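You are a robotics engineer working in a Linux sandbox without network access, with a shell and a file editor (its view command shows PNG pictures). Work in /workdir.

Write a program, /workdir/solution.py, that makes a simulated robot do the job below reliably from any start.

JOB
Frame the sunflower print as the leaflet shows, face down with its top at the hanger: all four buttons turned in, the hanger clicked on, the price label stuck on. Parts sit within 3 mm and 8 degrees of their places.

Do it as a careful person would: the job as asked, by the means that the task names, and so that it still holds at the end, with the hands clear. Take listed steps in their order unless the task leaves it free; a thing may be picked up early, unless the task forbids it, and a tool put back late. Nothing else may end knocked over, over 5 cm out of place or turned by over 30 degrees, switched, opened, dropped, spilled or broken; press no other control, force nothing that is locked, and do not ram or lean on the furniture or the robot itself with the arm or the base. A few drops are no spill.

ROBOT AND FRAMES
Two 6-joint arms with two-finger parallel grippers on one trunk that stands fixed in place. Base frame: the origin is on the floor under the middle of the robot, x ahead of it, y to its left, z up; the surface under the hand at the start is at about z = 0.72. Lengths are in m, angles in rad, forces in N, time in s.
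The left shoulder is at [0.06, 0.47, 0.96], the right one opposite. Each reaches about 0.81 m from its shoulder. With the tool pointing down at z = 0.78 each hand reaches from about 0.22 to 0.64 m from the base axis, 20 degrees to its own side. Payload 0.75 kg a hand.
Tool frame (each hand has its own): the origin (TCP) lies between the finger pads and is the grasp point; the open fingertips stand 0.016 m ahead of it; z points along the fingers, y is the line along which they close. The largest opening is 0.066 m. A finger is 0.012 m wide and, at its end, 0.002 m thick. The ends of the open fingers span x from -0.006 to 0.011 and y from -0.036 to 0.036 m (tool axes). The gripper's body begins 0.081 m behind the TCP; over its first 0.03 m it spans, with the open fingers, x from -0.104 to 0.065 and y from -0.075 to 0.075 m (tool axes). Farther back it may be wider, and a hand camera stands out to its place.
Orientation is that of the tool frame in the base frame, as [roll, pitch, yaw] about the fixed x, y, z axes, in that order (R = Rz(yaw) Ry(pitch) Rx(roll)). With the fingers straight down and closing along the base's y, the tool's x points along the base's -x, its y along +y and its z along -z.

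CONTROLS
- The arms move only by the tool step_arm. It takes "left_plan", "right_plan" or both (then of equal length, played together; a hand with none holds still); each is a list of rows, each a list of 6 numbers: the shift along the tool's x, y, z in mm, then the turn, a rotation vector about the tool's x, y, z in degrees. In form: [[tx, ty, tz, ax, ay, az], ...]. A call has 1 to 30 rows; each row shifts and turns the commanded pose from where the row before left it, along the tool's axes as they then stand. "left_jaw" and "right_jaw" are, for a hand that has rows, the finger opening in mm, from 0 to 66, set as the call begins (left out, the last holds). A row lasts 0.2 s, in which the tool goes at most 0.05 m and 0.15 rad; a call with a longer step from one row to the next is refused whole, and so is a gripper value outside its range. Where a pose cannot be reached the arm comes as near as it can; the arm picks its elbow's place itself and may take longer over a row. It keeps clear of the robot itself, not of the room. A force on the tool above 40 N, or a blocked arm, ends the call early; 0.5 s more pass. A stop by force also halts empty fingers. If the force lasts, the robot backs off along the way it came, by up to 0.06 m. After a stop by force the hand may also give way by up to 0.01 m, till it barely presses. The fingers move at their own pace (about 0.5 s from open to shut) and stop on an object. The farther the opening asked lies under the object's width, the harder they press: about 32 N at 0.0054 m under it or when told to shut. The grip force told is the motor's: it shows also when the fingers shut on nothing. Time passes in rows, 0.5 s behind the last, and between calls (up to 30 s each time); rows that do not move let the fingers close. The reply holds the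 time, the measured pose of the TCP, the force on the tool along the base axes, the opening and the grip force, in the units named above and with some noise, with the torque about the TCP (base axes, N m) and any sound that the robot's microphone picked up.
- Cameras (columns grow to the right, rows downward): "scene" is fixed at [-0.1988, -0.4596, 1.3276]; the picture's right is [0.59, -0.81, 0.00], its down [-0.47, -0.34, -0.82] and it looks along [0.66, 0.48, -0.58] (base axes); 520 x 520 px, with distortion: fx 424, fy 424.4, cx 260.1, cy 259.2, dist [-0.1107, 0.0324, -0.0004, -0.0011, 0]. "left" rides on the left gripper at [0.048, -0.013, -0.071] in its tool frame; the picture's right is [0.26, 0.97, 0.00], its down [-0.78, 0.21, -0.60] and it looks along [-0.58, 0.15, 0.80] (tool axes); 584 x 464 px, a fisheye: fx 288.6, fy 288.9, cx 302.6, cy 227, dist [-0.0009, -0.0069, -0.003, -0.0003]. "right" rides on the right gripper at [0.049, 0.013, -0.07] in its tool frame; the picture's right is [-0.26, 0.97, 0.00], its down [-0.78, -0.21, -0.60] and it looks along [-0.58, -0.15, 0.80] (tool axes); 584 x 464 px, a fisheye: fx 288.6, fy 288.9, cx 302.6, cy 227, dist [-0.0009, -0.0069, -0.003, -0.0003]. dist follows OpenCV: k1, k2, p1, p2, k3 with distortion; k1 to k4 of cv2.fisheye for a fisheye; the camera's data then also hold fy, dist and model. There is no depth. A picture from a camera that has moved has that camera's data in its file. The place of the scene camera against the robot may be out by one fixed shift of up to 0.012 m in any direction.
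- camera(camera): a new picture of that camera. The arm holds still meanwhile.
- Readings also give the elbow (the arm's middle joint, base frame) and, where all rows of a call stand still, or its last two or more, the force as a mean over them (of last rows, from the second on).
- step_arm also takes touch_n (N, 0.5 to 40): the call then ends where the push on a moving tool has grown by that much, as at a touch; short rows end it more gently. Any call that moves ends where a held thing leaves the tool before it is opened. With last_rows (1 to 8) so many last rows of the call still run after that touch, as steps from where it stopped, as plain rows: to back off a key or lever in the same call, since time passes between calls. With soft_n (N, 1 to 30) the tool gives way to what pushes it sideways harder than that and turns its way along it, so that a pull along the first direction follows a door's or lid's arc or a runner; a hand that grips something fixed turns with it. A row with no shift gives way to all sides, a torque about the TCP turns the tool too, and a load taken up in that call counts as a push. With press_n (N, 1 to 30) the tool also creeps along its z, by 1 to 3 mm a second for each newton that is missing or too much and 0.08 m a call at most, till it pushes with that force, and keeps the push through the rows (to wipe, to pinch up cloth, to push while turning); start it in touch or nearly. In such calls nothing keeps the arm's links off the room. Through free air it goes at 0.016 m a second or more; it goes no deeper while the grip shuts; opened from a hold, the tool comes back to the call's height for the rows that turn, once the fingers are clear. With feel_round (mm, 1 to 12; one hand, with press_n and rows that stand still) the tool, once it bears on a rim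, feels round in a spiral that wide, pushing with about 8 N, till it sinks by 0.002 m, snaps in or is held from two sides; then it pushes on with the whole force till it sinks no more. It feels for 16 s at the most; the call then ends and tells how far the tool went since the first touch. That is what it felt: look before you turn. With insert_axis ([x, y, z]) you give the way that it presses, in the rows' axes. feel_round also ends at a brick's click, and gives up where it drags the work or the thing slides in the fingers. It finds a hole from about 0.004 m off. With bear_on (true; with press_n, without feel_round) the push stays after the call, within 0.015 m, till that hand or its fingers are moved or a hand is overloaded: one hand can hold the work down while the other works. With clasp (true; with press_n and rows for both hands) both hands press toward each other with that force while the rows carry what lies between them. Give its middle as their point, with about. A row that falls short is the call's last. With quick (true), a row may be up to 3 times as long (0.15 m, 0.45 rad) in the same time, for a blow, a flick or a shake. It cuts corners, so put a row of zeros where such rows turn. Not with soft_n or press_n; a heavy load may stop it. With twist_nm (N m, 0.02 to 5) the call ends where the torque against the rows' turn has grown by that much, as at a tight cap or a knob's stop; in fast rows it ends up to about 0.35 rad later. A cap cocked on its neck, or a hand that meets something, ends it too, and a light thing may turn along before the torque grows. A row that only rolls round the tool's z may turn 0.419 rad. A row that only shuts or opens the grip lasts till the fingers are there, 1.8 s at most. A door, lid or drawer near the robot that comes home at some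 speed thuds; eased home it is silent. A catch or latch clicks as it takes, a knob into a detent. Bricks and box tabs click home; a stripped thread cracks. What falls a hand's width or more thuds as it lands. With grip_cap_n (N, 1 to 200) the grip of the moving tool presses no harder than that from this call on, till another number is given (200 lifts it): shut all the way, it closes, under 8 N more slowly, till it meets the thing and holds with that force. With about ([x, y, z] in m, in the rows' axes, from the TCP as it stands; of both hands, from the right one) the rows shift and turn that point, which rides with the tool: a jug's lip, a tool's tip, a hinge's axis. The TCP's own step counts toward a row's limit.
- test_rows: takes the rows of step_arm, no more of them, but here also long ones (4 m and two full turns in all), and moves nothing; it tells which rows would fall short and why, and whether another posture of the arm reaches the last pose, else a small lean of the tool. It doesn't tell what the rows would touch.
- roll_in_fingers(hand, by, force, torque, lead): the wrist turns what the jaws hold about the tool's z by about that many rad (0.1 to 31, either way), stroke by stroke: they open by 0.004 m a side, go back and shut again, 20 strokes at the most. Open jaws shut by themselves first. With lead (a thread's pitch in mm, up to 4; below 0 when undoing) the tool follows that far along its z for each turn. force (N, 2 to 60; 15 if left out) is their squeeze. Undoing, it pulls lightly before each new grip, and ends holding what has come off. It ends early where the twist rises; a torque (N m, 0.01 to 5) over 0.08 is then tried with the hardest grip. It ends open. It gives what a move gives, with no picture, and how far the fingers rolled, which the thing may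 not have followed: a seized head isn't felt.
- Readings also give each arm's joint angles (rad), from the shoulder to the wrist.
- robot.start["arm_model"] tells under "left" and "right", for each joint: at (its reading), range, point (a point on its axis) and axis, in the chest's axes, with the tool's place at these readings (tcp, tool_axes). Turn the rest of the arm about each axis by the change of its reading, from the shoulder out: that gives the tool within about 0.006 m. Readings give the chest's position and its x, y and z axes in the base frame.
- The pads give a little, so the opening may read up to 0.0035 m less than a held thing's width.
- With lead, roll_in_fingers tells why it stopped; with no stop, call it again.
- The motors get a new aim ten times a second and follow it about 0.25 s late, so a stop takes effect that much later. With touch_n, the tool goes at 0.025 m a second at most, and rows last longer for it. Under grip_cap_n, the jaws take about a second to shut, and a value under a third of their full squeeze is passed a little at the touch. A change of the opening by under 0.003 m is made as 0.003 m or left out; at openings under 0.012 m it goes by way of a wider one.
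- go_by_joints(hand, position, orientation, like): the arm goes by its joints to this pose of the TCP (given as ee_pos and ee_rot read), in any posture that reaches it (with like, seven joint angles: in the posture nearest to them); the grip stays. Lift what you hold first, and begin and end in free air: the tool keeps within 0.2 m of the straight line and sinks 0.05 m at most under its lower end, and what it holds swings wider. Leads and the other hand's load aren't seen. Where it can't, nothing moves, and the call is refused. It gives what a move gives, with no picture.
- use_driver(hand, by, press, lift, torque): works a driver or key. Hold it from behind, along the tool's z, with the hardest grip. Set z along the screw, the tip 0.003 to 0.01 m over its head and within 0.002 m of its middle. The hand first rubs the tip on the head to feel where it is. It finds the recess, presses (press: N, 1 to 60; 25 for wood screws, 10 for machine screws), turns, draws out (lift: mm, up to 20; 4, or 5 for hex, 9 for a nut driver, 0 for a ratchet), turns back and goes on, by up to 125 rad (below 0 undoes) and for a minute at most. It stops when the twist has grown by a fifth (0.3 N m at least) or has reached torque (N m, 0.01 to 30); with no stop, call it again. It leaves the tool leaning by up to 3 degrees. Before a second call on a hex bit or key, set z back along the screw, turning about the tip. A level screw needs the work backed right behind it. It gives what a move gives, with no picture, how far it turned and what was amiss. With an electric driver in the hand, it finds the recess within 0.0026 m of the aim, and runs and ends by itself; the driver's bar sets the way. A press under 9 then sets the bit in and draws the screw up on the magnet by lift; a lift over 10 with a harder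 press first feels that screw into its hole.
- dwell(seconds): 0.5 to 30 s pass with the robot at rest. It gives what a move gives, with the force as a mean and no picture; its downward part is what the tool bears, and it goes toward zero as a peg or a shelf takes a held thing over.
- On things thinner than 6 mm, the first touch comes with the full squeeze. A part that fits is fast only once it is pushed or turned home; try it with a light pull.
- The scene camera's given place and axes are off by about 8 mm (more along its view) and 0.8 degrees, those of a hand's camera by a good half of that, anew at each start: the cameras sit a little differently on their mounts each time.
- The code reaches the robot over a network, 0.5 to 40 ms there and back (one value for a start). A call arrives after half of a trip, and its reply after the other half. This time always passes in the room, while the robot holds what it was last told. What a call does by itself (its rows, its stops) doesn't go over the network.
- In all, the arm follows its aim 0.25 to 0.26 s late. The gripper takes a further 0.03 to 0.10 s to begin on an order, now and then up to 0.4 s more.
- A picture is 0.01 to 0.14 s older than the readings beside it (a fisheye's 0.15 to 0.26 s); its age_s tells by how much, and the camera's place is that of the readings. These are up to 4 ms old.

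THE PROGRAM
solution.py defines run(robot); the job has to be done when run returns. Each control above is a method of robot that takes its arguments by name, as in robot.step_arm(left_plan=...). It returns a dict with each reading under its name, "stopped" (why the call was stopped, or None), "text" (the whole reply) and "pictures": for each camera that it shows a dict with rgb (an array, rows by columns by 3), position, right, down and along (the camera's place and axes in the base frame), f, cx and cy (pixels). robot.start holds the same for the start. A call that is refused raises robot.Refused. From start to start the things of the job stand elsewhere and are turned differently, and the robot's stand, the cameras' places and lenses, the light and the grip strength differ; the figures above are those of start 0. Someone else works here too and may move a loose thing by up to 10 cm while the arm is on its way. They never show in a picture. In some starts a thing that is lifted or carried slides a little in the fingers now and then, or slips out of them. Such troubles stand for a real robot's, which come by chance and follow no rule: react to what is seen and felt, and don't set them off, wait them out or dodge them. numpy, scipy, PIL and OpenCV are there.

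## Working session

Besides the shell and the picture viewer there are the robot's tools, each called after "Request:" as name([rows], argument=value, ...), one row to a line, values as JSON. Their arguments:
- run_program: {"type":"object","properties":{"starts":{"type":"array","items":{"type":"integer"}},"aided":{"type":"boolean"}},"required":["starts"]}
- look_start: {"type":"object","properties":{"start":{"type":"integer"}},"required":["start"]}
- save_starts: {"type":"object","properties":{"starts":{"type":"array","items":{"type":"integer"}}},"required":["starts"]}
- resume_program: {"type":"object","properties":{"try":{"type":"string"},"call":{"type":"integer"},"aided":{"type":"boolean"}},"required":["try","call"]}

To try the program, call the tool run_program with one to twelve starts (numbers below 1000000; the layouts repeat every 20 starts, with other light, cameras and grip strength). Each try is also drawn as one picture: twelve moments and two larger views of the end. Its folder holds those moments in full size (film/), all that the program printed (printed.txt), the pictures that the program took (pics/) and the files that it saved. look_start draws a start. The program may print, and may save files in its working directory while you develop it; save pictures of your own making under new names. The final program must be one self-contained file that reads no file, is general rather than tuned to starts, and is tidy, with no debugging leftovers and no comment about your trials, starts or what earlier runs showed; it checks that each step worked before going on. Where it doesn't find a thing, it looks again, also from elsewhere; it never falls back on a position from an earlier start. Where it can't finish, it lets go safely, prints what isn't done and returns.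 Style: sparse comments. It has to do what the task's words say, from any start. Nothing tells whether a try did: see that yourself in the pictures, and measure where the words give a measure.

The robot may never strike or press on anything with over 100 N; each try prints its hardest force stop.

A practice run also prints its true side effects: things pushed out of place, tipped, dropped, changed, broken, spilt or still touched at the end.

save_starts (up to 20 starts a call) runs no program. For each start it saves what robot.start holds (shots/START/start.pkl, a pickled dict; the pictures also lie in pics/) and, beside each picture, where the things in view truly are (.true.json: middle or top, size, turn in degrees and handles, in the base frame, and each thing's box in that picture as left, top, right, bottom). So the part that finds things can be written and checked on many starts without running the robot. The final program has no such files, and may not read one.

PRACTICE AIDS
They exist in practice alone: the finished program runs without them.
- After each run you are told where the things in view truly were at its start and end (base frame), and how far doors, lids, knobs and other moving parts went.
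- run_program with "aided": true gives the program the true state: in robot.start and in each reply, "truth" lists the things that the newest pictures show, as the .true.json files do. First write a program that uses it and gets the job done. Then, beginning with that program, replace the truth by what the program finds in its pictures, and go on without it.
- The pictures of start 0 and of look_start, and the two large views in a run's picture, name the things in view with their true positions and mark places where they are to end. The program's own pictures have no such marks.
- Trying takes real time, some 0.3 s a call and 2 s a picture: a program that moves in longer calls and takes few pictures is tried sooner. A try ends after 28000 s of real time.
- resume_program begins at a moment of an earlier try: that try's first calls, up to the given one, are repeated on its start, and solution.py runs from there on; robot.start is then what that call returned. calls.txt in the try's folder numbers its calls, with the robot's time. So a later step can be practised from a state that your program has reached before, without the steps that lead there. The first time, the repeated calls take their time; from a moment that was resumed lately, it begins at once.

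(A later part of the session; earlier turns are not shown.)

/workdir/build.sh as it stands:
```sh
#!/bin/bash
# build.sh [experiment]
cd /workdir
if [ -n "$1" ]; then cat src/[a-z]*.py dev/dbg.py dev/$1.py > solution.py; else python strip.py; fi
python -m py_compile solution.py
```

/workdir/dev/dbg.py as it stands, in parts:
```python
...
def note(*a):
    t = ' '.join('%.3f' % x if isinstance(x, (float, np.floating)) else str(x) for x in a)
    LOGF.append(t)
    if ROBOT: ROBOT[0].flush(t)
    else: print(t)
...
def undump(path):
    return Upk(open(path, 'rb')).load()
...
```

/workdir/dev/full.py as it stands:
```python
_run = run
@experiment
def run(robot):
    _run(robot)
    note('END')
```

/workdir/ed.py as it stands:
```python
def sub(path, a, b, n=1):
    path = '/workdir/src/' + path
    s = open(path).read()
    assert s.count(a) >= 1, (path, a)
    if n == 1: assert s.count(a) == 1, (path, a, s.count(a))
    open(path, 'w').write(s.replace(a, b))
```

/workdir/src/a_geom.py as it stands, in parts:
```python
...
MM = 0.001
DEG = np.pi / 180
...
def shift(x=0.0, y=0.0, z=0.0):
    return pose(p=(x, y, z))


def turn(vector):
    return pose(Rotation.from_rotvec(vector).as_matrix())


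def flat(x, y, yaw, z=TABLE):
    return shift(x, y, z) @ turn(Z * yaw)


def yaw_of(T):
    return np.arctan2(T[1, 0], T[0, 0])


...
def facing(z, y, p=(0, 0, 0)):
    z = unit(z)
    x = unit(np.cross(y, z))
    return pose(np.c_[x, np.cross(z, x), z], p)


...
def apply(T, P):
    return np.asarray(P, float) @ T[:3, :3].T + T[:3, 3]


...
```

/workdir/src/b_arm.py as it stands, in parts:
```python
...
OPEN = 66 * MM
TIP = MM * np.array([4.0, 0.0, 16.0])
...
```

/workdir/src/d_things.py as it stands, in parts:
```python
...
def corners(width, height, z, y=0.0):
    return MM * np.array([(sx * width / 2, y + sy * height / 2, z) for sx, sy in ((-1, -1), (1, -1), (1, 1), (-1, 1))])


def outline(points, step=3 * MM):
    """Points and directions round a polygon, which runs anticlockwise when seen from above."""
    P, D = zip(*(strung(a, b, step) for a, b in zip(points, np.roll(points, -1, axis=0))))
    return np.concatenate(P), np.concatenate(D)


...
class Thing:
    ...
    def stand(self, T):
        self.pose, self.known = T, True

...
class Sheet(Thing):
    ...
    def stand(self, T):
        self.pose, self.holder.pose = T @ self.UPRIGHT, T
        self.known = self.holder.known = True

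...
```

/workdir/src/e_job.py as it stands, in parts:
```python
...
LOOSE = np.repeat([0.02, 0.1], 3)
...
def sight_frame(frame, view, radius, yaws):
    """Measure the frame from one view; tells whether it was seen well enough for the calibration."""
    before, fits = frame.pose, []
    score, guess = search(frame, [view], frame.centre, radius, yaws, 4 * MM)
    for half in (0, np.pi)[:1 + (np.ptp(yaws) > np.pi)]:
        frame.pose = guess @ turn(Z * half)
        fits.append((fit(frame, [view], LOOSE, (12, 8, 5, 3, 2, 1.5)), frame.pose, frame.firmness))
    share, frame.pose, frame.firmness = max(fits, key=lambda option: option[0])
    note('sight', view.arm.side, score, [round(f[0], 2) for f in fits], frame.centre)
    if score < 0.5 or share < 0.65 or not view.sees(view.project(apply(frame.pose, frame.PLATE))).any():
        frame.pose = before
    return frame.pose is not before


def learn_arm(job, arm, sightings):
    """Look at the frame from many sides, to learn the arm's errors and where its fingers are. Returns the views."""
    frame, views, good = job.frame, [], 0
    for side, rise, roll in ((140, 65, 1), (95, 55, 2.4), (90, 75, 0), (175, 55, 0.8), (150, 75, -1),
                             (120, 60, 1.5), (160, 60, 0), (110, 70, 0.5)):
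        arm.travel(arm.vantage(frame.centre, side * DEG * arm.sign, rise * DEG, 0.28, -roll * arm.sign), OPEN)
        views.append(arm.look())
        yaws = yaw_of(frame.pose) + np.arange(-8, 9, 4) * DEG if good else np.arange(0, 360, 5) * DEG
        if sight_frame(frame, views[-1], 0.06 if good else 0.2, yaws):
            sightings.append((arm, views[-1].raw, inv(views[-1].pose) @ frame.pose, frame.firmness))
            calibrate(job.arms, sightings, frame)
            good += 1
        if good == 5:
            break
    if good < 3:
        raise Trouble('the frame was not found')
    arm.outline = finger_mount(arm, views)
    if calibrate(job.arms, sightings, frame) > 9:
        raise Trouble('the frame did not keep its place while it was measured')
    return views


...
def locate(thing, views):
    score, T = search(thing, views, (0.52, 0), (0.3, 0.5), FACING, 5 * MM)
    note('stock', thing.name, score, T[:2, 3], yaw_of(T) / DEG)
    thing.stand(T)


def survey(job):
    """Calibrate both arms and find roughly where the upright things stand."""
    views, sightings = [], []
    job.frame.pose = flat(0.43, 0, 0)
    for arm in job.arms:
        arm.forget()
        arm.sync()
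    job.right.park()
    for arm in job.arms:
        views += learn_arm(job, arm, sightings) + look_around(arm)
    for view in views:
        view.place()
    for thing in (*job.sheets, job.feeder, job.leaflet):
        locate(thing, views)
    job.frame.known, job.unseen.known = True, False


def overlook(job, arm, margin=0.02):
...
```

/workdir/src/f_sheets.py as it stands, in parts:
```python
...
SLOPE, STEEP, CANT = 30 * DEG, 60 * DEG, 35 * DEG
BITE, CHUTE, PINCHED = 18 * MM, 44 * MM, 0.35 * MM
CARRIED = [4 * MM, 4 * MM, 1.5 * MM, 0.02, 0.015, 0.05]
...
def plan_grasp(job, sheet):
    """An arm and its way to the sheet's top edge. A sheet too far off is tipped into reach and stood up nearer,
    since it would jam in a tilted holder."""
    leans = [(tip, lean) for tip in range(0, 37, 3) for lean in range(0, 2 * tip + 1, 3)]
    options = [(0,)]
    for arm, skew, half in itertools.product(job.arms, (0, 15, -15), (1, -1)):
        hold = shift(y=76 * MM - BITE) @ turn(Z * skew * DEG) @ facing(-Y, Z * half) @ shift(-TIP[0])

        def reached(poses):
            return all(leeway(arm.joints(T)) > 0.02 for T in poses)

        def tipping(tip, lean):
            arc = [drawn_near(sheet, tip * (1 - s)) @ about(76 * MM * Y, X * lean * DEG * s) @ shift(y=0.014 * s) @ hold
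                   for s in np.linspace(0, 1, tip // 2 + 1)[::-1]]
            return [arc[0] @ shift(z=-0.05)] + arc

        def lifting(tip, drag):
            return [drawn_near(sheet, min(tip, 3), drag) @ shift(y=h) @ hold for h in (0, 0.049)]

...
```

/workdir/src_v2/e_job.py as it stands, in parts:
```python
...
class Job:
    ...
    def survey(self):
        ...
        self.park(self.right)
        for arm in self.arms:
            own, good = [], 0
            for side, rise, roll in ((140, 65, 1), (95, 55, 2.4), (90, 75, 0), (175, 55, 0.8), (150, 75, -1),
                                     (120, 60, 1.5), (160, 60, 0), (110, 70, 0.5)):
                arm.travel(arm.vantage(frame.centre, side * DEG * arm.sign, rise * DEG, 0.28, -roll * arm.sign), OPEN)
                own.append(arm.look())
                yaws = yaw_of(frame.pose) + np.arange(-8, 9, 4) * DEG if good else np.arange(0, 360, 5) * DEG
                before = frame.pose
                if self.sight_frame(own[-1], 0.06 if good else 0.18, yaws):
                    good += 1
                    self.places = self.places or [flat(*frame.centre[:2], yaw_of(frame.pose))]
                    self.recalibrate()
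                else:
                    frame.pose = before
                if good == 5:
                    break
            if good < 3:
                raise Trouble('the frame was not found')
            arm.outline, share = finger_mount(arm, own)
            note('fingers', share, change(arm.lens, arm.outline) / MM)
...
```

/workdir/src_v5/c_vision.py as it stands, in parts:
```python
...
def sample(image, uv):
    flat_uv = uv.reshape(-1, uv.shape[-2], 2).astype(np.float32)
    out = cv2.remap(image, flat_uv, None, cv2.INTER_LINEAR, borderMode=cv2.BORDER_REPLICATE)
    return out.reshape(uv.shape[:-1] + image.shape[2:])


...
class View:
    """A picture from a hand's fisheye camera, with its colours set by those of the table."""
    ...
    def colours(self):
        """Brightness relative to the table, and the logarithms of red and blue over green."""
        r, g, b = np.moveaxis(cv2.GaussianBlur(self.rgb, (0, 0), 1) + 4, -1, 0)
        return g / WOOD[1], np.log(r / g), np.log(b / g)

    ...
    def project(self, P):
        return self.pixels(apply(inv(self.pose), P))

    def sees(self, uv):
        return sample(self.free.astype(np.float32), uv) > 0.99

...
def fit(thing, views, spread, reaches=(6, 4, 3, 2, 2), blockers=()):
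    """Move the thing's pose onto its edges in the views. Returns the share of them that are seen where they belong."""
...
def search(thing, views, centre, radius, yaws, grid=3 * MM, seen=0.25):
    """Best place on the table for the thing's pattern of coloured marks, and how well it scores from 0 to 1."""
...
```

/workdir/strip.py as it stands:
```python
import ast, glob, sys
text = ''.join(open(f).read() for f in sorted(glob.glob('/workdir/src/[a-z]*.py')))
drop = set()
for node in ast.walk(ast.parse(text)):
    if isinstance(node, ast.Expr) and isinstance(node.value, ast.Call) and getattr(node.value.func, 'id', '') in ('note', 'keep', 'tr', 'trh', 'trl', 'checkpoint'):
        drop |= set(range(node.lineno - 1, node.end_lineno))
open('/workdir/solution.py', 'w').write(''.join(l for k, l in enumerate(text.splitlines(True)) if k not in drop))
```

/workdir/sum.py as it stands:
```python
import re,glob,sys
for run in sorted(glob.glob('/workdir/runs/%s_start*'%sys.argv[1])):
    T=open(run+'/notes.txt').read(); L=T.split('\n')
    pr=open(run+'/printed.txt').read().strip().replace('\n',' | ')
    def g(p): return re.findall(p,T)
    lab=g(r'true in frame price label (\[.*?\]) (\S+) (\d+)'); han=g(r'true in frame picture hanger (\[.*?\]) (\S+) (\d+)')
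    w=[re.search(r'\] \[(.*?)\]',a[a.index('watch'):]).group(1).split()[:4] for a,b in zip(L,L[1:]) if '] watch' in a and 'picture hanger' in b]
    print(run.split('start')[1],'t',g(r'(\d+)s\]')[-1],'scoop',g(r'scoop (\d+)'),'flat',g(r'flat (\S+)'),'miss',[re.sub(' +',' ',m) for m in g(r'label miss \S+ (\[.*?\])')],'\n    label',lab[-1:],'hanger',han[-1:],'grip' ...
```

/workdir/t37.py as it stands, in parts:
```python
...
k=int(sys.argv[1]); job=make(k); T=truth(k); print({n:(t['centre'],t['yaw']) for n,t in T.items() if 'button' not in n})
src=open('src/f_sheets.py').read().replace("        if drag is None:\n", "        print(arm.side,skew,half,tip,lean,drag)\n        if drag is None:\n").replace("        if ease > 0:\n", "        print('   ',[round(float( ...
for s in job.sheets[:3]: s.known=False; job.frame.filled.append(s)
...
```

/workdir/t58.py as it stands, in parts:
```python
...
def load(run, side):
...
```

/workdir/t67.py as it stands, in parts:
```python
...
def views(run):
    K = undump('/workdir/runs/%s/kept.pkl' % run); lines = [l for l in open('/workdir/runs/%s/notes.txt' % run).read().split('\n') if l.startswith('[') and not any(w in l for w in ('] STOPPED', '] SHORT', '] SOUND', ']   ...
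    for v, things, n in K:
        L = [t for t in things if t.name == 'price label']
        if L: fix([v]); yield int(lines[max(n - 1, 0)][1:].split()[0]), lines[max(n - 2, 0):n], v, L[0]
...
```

```bash
cd /workdir && python - <<'EOF'
from ed import sub
sub('e_job.py', '''    before, fits = frame.pose, []
    score, guess = search(frame, [view], frame.centre, radius, yaws, 4 * MM)
    for half in (0, np.pi)[:1 + (np.ptp(yaws) > np.pi)]:
        frame.pose = guess @ turn(Z * half)
        fits.append((fit(frame, [view], LOOSE, (12, 8, 5, 3, 2, 1.5)), frame.pose, frame.firmness))
    share, frame.pose, frame.firmness = max(fits, key=lambda option: option[0])
    note('sight', view.arm.side, score, [round(f[0], 2) for f in fits], frame.centre)
''', '''    before = frame.pose
    score, frame.pose = search(frame, [view], frame.centre, radius, yaws, 4 * MM)
    share = fit(frame, [view], LOOSE, (12, 8, 5, 3, 2, 1.5))
    note('sight', view.arm.side, score, share, frame.centre)
''')
sub('e_job.py', '''        yaws = yaw_of(frame.pose) + np.arange(-8, 9, 4) * DEG if good else np.arange(0, 360, 5) * DEG
        if sight_frame(frame, views[-1], 0.06 if good else 0.2, yaws):
''', '''        swing, radius = (8, 0.06) if good else (88, 0.2)
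        if sight_frame(frame, views[-1], radius, yaw_of(frame.pose) + np.arange(-swing, swing + 1, 4) * DEG):
''')
sub('e_job.py', '''def survey(job):''', '''def plate_shows(frame, T, views):
    """How bright the hanger's plate would be in the views if the frame lay like that."""
    plate = apply(T, outline(corners(36, 6, frame.TOP, -91.6))[0])
    pixels = [view.project(plate) for view in views]
    return np.median(np.concatenate([sample(view.colours()[0], uv)[view.sees(uv)] for view, uv in zip(views, pixels)] + [[0]]))


def survey(job):''')
sub('e_job.py', '''    for thing in (*job.sheets, job.feeder, job.leaflet):
        locate(thing, views)
    job.frame.known, job.unseen.known = True, False
''', '''    for thing in (*job.sheets, job.feeder, job.leaflet):
        locate(thing, views)
    frame.stand(max((frame.pose @ turn(Z * half) for half in (0, np.pi)), key=lambda T: plate_shows(frame, T, views)))
    job.unseen.known = False
''')
sub('e_job.py', '''    views, sightings = [], []
    job.frame.pose = flat(0.43, 0, 0)
''', '''    frame, views, sightings = job.frame, [], []
    frame.pose = flat(0.43, 0, -90 * DEG)
''')
sub('f_sheets.py', 'BITE, CHUTE, PINCHED = 18 * MM, 44 * MM, 0.35 * MM', 'CHUTE, PINCHED = 44 * MM, 0.35 * MM')
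sub('f_sheets.py', '''    options = [(0,)]
    for arm, skew, half in itertools.product(job.arms, (0, 15, -15), (1, -1)):
        hold = shift(y=76 * MM - BITE) @ turn(Z * skew * DEG) @ facing(-Y, Z * half) @ shift(-TIP[0])
''', '''    options, deeper = [(0,)], 0 if sheet.window else 14 * MM
    for arm, skew, half in itertools.product(job.arms, (0, 15, -15), (1, -1)):
        hold = shift(y=72 * MM - deeper) @ turn(Z * skew * DEG) @ facing(-Y, Z * half) @ shift(-TIP[0])
''')
sub('f_sheets.py', 'shift(y=0.014 * s)', 'shift(y=deeper * s)')
sub('f_sheets.py', 'for h in (0, 0.049)]', 'for h in (0, 0.035 + deeper)]')
EOF
grep -n "BITE" src/*.py; cat > t70.py <<'EOF'
from lib import *
import json, sys
from PIL import Image
def views_of(run, job, upto):
    out = []
    for f in sorted(glob.glob(run + '/pics/*.json')):
        n, side = f.split('/')[-1][:-5].split('_')[:2]
        if side not in ('left', 'right') or int(n) == 0 or int(n) > upto or 'true' in f: continue
        p = json.load(open(f)); p['rgb'] = np.array(Image.open(f[:-5] + '.png').convert('RGB'))
        arm = getattr(job, side); arm.gap = OPEN
        out.append(View(arm, p))
    return out
if __name__ == '__main__':
  for run in sorted(glob.glob('runs/090_*') + glob.glob('runs/077_*')):
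    job, calls, _ = undump(run + '/step0.pkl')
    V = views_of(run, job, calls)[-16:]
    print(run, len(V), [round(float(plate_shows(job.frame, job.frame.pose @ turn(Z * h), V)), 2) for h in (0, np.pi)], round(yaw_of(job.frame.pose) / DEG))
EOF
ls runs/090_start205/pics | tail -3; python t70.py
```

```text
227_left.png
234_right.json
234_right.png
runs/077_start172 12 [1.14, 0.44] -48
runs/077_start181 12 [1.12, 0.43] -47
runs/077_start186 11 [1.06, 0.43] -29
runs/077_start187 11 [1.12, 0.44] -83
runs/077_start190 10 [1.13, 0.47] -75
runs/077_start191 11 [1.12, 0.46] -96
runs/077_start193 11 [1.11, 0.48] -91
runs/077_start196 11 [1.11, 0.49] -91
runs/077_start197 11 [1.13, 0.42] -66
runs/077_start199 11 [1.13, 0.44] -101
runs/090_start200 11 [1.14, 0.44] -93
runs/090_start201 12 [1.12, 0.44] -47
runs/090_start202 11 [1.12, 0.44] -78
runs/090_start203 11 [1.08, 0.45] -121
runs/090_start204 12 [1.14, 0.44] -77
runs/090_start205 16 [1.13, 0.41] -71
runs/090_start206 11 [1.05, 0.44] -29
runs/090_start207 11 [1.11, 0.45] -82
runs/090_start208 12 [1.12, 0.42] -53
runs/090_start209 12 [1.12, 0.44] -57
```

```bash
cd /workdir && ./build.sh full
```

```text
(no output)
```

Request:
run_program(starts=[205,207], aided=true)

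```text
start 205: the program ran to its end; ended at 990 s after 458 calls; force stops 0; side effects: none; picture: runs/091_start205/film.png
truly, at the start (base frame, m): picture frame middle [0.422, 0.068, 0.728], turned -71.0 degrees; glass pane middle [0.436, 0.322, 0.802], turned -102.0 degrees; window mat middle [0.494, -0.331, 0.802], turned -90.0 degrees; sunflower print middle [0.547, 0.344, 0.802], turned -95.0 degrees; backing board middle [0.597, -0.37, 0.802], turned -108.0 degrees; price label middle [0.318, -0.303, 0.795], turned -124.0 degrees; picture hanger middle [0.264, 0.163, 0.725], turned 61.0 degrees; label feeder middle [0.356, -0.329, 0.757], turned -124.0 degrees; left turn button middle [0.405, 0.126, 0.741], turned to 0.0 degrees (shut 0.0, open 90.0); top turn button middle [0.357, -0.008, 0.741], turned to 0.0 degrees (shut 0.0, open 90.0); right turn button middle [0.439, 0.01, 0.741], turned to 0.0 degrees (shut 0.0, open 90.0); bottom turn button middle [0.497, 0.114, 0.741], turned to 0.0 degrees (shut 0.0, open 90.0); sheet holder middle [0.493, -0.331, 0.731], turned -90.0 degrees; hanger block middle [0.34, 0.29, 0.729], turned -90.0 degrees; sheet holder middle [0.437, 0.322, 0.731], turned -102.0 degrees; sheet holder middle [0.597, -0.37, 0.731], turned -108.0 degrees
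truly, at the end (base frame, m): picture frame middle [0.483, -0.008, 0.728], turned -91.0 degrees; backing board middle [0.483, -0.008, 0.733], turned -91.0 degrees; price label middle [0.482, -0.007, 0.735], turned -91.0 degrees; picture hanger middle [0.391, -0.006, 0.738], turned 89.0 degrees; label feeder middle [0.356, -0.329, 0.757], turned -124.0 degrees; hanger block middle [0.34, 0.29, 0.729], turned -90.0 degrees; sheet holder middle [0.436, 0.322, 0.731], turned -101.0 degrees; sheet holder middle [0.491, -0.331, 0.731], turned -90.0 degrees; sheet holder middle [0.548, 0.344, 0.731], turned -95.0 degrees; sheet holder middle [0.598, -0.371, 0.731], turned -109.0 degrees; top turn button middle [0.407, -0.049, 0.741], turned to 90.0 degrees (shut 0.0, open 90.0); right turn button middle [0.47, -0.058, 0.741], turned to 90.0 degrees (shut 0.0, open 90.0)
truly, parts that move: left turn button turns from 0 (shut) to 90 (open) degrees: 0 at the start, 0 to 90 on the way, 90 at the end; top turn button turns from 0 (shut) to 90 (open) degrees: 0 at the start, 0 to 90 on the way, 90 at the end; right turn button turns from 0 (shut) to 90 (open) degrees: 0 at the start, 0 to 90 on the way, 90 at the end; bottom turn button turns from 0 (shut) to 90 (open) degrees: 0 at the start, 0 to 90 on the way, 90 at the end
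The print is framed.

start 207: the program ran to its end; ended at 1010 s after 457 calls; force stops 0; side effects: none; picture: runs/091_start207/film.png
truly, at the start (base frame, m): picture frame middle [0.476, 0.002, 0.728], turned -82.0 degrees; glass pane middle [0.496, 0.304, 0.802], turned -83.0 degrees; window mat middle [0.516, -0.334, 0.802], turned -114.0 degrees; sunflower print middle [0.634, 0.315, 0.802], turned -107.0 degrees; backing board middle [0.732, -0.311, 0.802], turned -99.0 degrees; price label middle [0.31, -0.364, 0.795], turned -81.0 degrees; picture hanger middle [0.311, 0.279, 0.725], turned -180.0 degrees; label feeder middle [0.355, -0.357, 0.757], turned -81.0 degrees; sheet holder middle [0.515, -0.333, 0.731], turned -114.0 degrees; top turn button middle [0.398, -0.061, 0.741], turned to 0.0 degrees (shut 0.0, open 90.0); right turn button middle [0.482, -0.058, 0.741], turned to 0.0 degrees (shut 0.0, open 90.0); left turn button middle [0.47, 0.062, 0.741], turned to 0.0 degrees (shut 0.0, open 90.0); hanger block middle [0.39, 0.24, 0.729], turned -90.0 degrees; bottom turn button middle [0.558, 0.033, 0.741], turned to 0.0 degrees (shut 0.0, open 90.0); sheet holder middle [0.497, 0.304, 0.731], turned -83.0 degrees; sheet holder middle [0.732, -0.311, 0.731], turned -99.0 degrees
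truly, at the end (base frame, m): picture frame middle [0.48, -0.002, 0.728], turned -90.0 degrees; sunflower print middle [0.479, -0.002, 0.731], turned -90.0 degrees; backing board middle [0.48, -0.002, 0.733], turned -90.0 degrees; price label middle [0.48, -0.002, 0.735], turned -90.0 degrees; picture hanger middle [0.388, -0.002, 0.738], turned 90.0 degrees; label feeder middle [0.355, -0.357, 0.757], turned -81.0 degrees; hanger block middle [0.39, 0.24, 0.729], turned -90.0 degrees; sheet holder middle [0.496, 0.305, 0.731], turned -83.0 degrees; sheet holder middle [0.515, -0.334, 0.731], turned -115.0 degrees; sheet holder middle [0.632, 0.318, 0.731], turned -107.0 degrees; top turn button middle [0.404, -0.044, 0.741], turned to 90.0 degrees (shut 0.0, open 90.0); right turn button middle [0.468, -0.053, 0.741], turned to 90.0 degrees (shut 0.0, open 90.0)
truly, parts that move: top turn button turns from 0 (shut) to 90 (open) degrees: 0 at the start, 0 to 90 on the way, 90 at the end; right turn button turns from 0 (shut) to 90 (open) degrees: 0 at the start, 0 to 90 on the way, 90 at the end; left turn button turns from 0 (shut) to 90 (open) degrees: 0 at the start, 0 to 90 on the way, 90 at the end; bottom turn button turns from 0 (shut) to 90 (open) degrees: 0 at the start, 0 to 90 on the way, 90 at the end
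The print is framed.
```

```bash
cd /workdir && python sum.py 091
```

```text
205 t 990 scoop ['64'] flat ['0.763'] miss ['[-1.049 -1.2009]', '[-1.4619 -1.4392]', '[-0.9146 -0.8843]'] 
    label [('[-1. -1. 15.]', '0.000', '0')] hanger [('[  0.6 -92.   18. ]', '180.000', '0')] grip [['0.', '0.7', '1.8', '-51.9']] gaps ['21.100'] stops 1 short 0 
     The print is framed.
207 t 1010 scoop ['74'] flat ['0.769'] miss ['[-0.6407 0.3729]', '[-0.7369 -0.5276]', '[0.1441 0.0227]'] 
    label [('[ 0.  0. 15.]', '0.000', '0')] hanger [('[  1. -92.  18.]', '180.000', '0')] grip [['-0.', '2.2', '1.9', '-39.3']] gaps ['21.300'] stops 1 short 0 
     The print is framed.
```

```bash
cd /workdir; grep -B2 -A2 "STOPPED" runs/091_start20[57]/notes.txt | cut -c1-230; grep -h "slipped\|to seat\|placed" runs/091_start20[57]/notes.txt | cut -c1-140; cmp <(cat src/[a-z]*.py dev/dbg.py dev/full.py) solution.py && echo built
```

```text
runs/091_start205/notes.txt-[172 421s] best frame 1.001
runs/091_start205/notes.txt-[173 424s]   moved sunflower print [0.427, -0.003, 0.769] -88.0 -> [0.422, -0.003, 0.758] -88.0 tilt 21
runs/091_start205/notes.txt:[175 430s] STOPPED stopped in row 5 (left hand): the held thing left the tool; the commanded pose is now the measured one
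runs/091_start205/notes.txt-[177 433s]   moved sunflower print [0.422, -0.001, 0.747] -89.0 -> [0.418, -0.002, 0.731] -88.0 tilt 0
runs/091_start205/notes.txt-[182 443s] frame 0.917 [1.0, 1.0] [415.922   -1.9465 720.6121] -87.316
--
runs/091_start207/notes.txt-[162 389s] best frame 1.000
runs/091_start207/notes.txt-[163 391s]   moved sunflower print [0.424, 0.001, 0.769] -89.0 -> [0.418, 0.001, 0.758] -89.0 tilt 21
runs/091_start207/notes.txt:[165 397s] STOPPED stopped in row 5 (left hand): the held thing left the tool; the commanded pose is now the measured one
runs/091_start207/notes.txt-[167 400s]   moved sunflower print [0.416, 0.0, 0.753] -88.0 -> [0.414, -0.001, 0.731] -87.0 tilt 0
runs/091_start207/notes.txt-[172 410s] frame 0.892 [1.0, 1.0] [416.3952  -1.4565 719.7393] -87.834
[320 749s] slipped [ -0.   -0.    1.5   0.  -54.3  -0. ]
[333 761s] slipped [ -0.2  -0.    2.3   0.  -72.5  -0. ]
[339 766s] slipped [ -0.1  -0.    2.1   0.  -35.2  -0. ]
[349 775s] slipped [ -0.5  -0.    1.7   0.  -37.5  -0. ]
[349 775s] to seat [-0.8  0.2  2.1 -5.8  1.3  2.7]
[354 781s] placed [0.87 0.9 ] [-0.3 -0.1  1.3 43.5 13.1  5.5]
[315 753s] slipped [  0.   -0.    3.2   0.  -45.1  -0. ]
[328 766s] slipped [  0.   -0.    3.2   0.  -15.4  -0. ]
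[337 774s] slipped [  0.   -0.    3.3   0.  -35.1  -0. ]
[349 785s] slipped [ -0.4  -0.    3.7   0.  -77.9  -0. ]
[349 785s] to seat [  0.2  -0.3   2.3 -45.1   1.3   9.1]
[354 791s] placed [0.88 0.97] [-0.1 -0.2  1.3 27.2  9.2  3.5]
built
```

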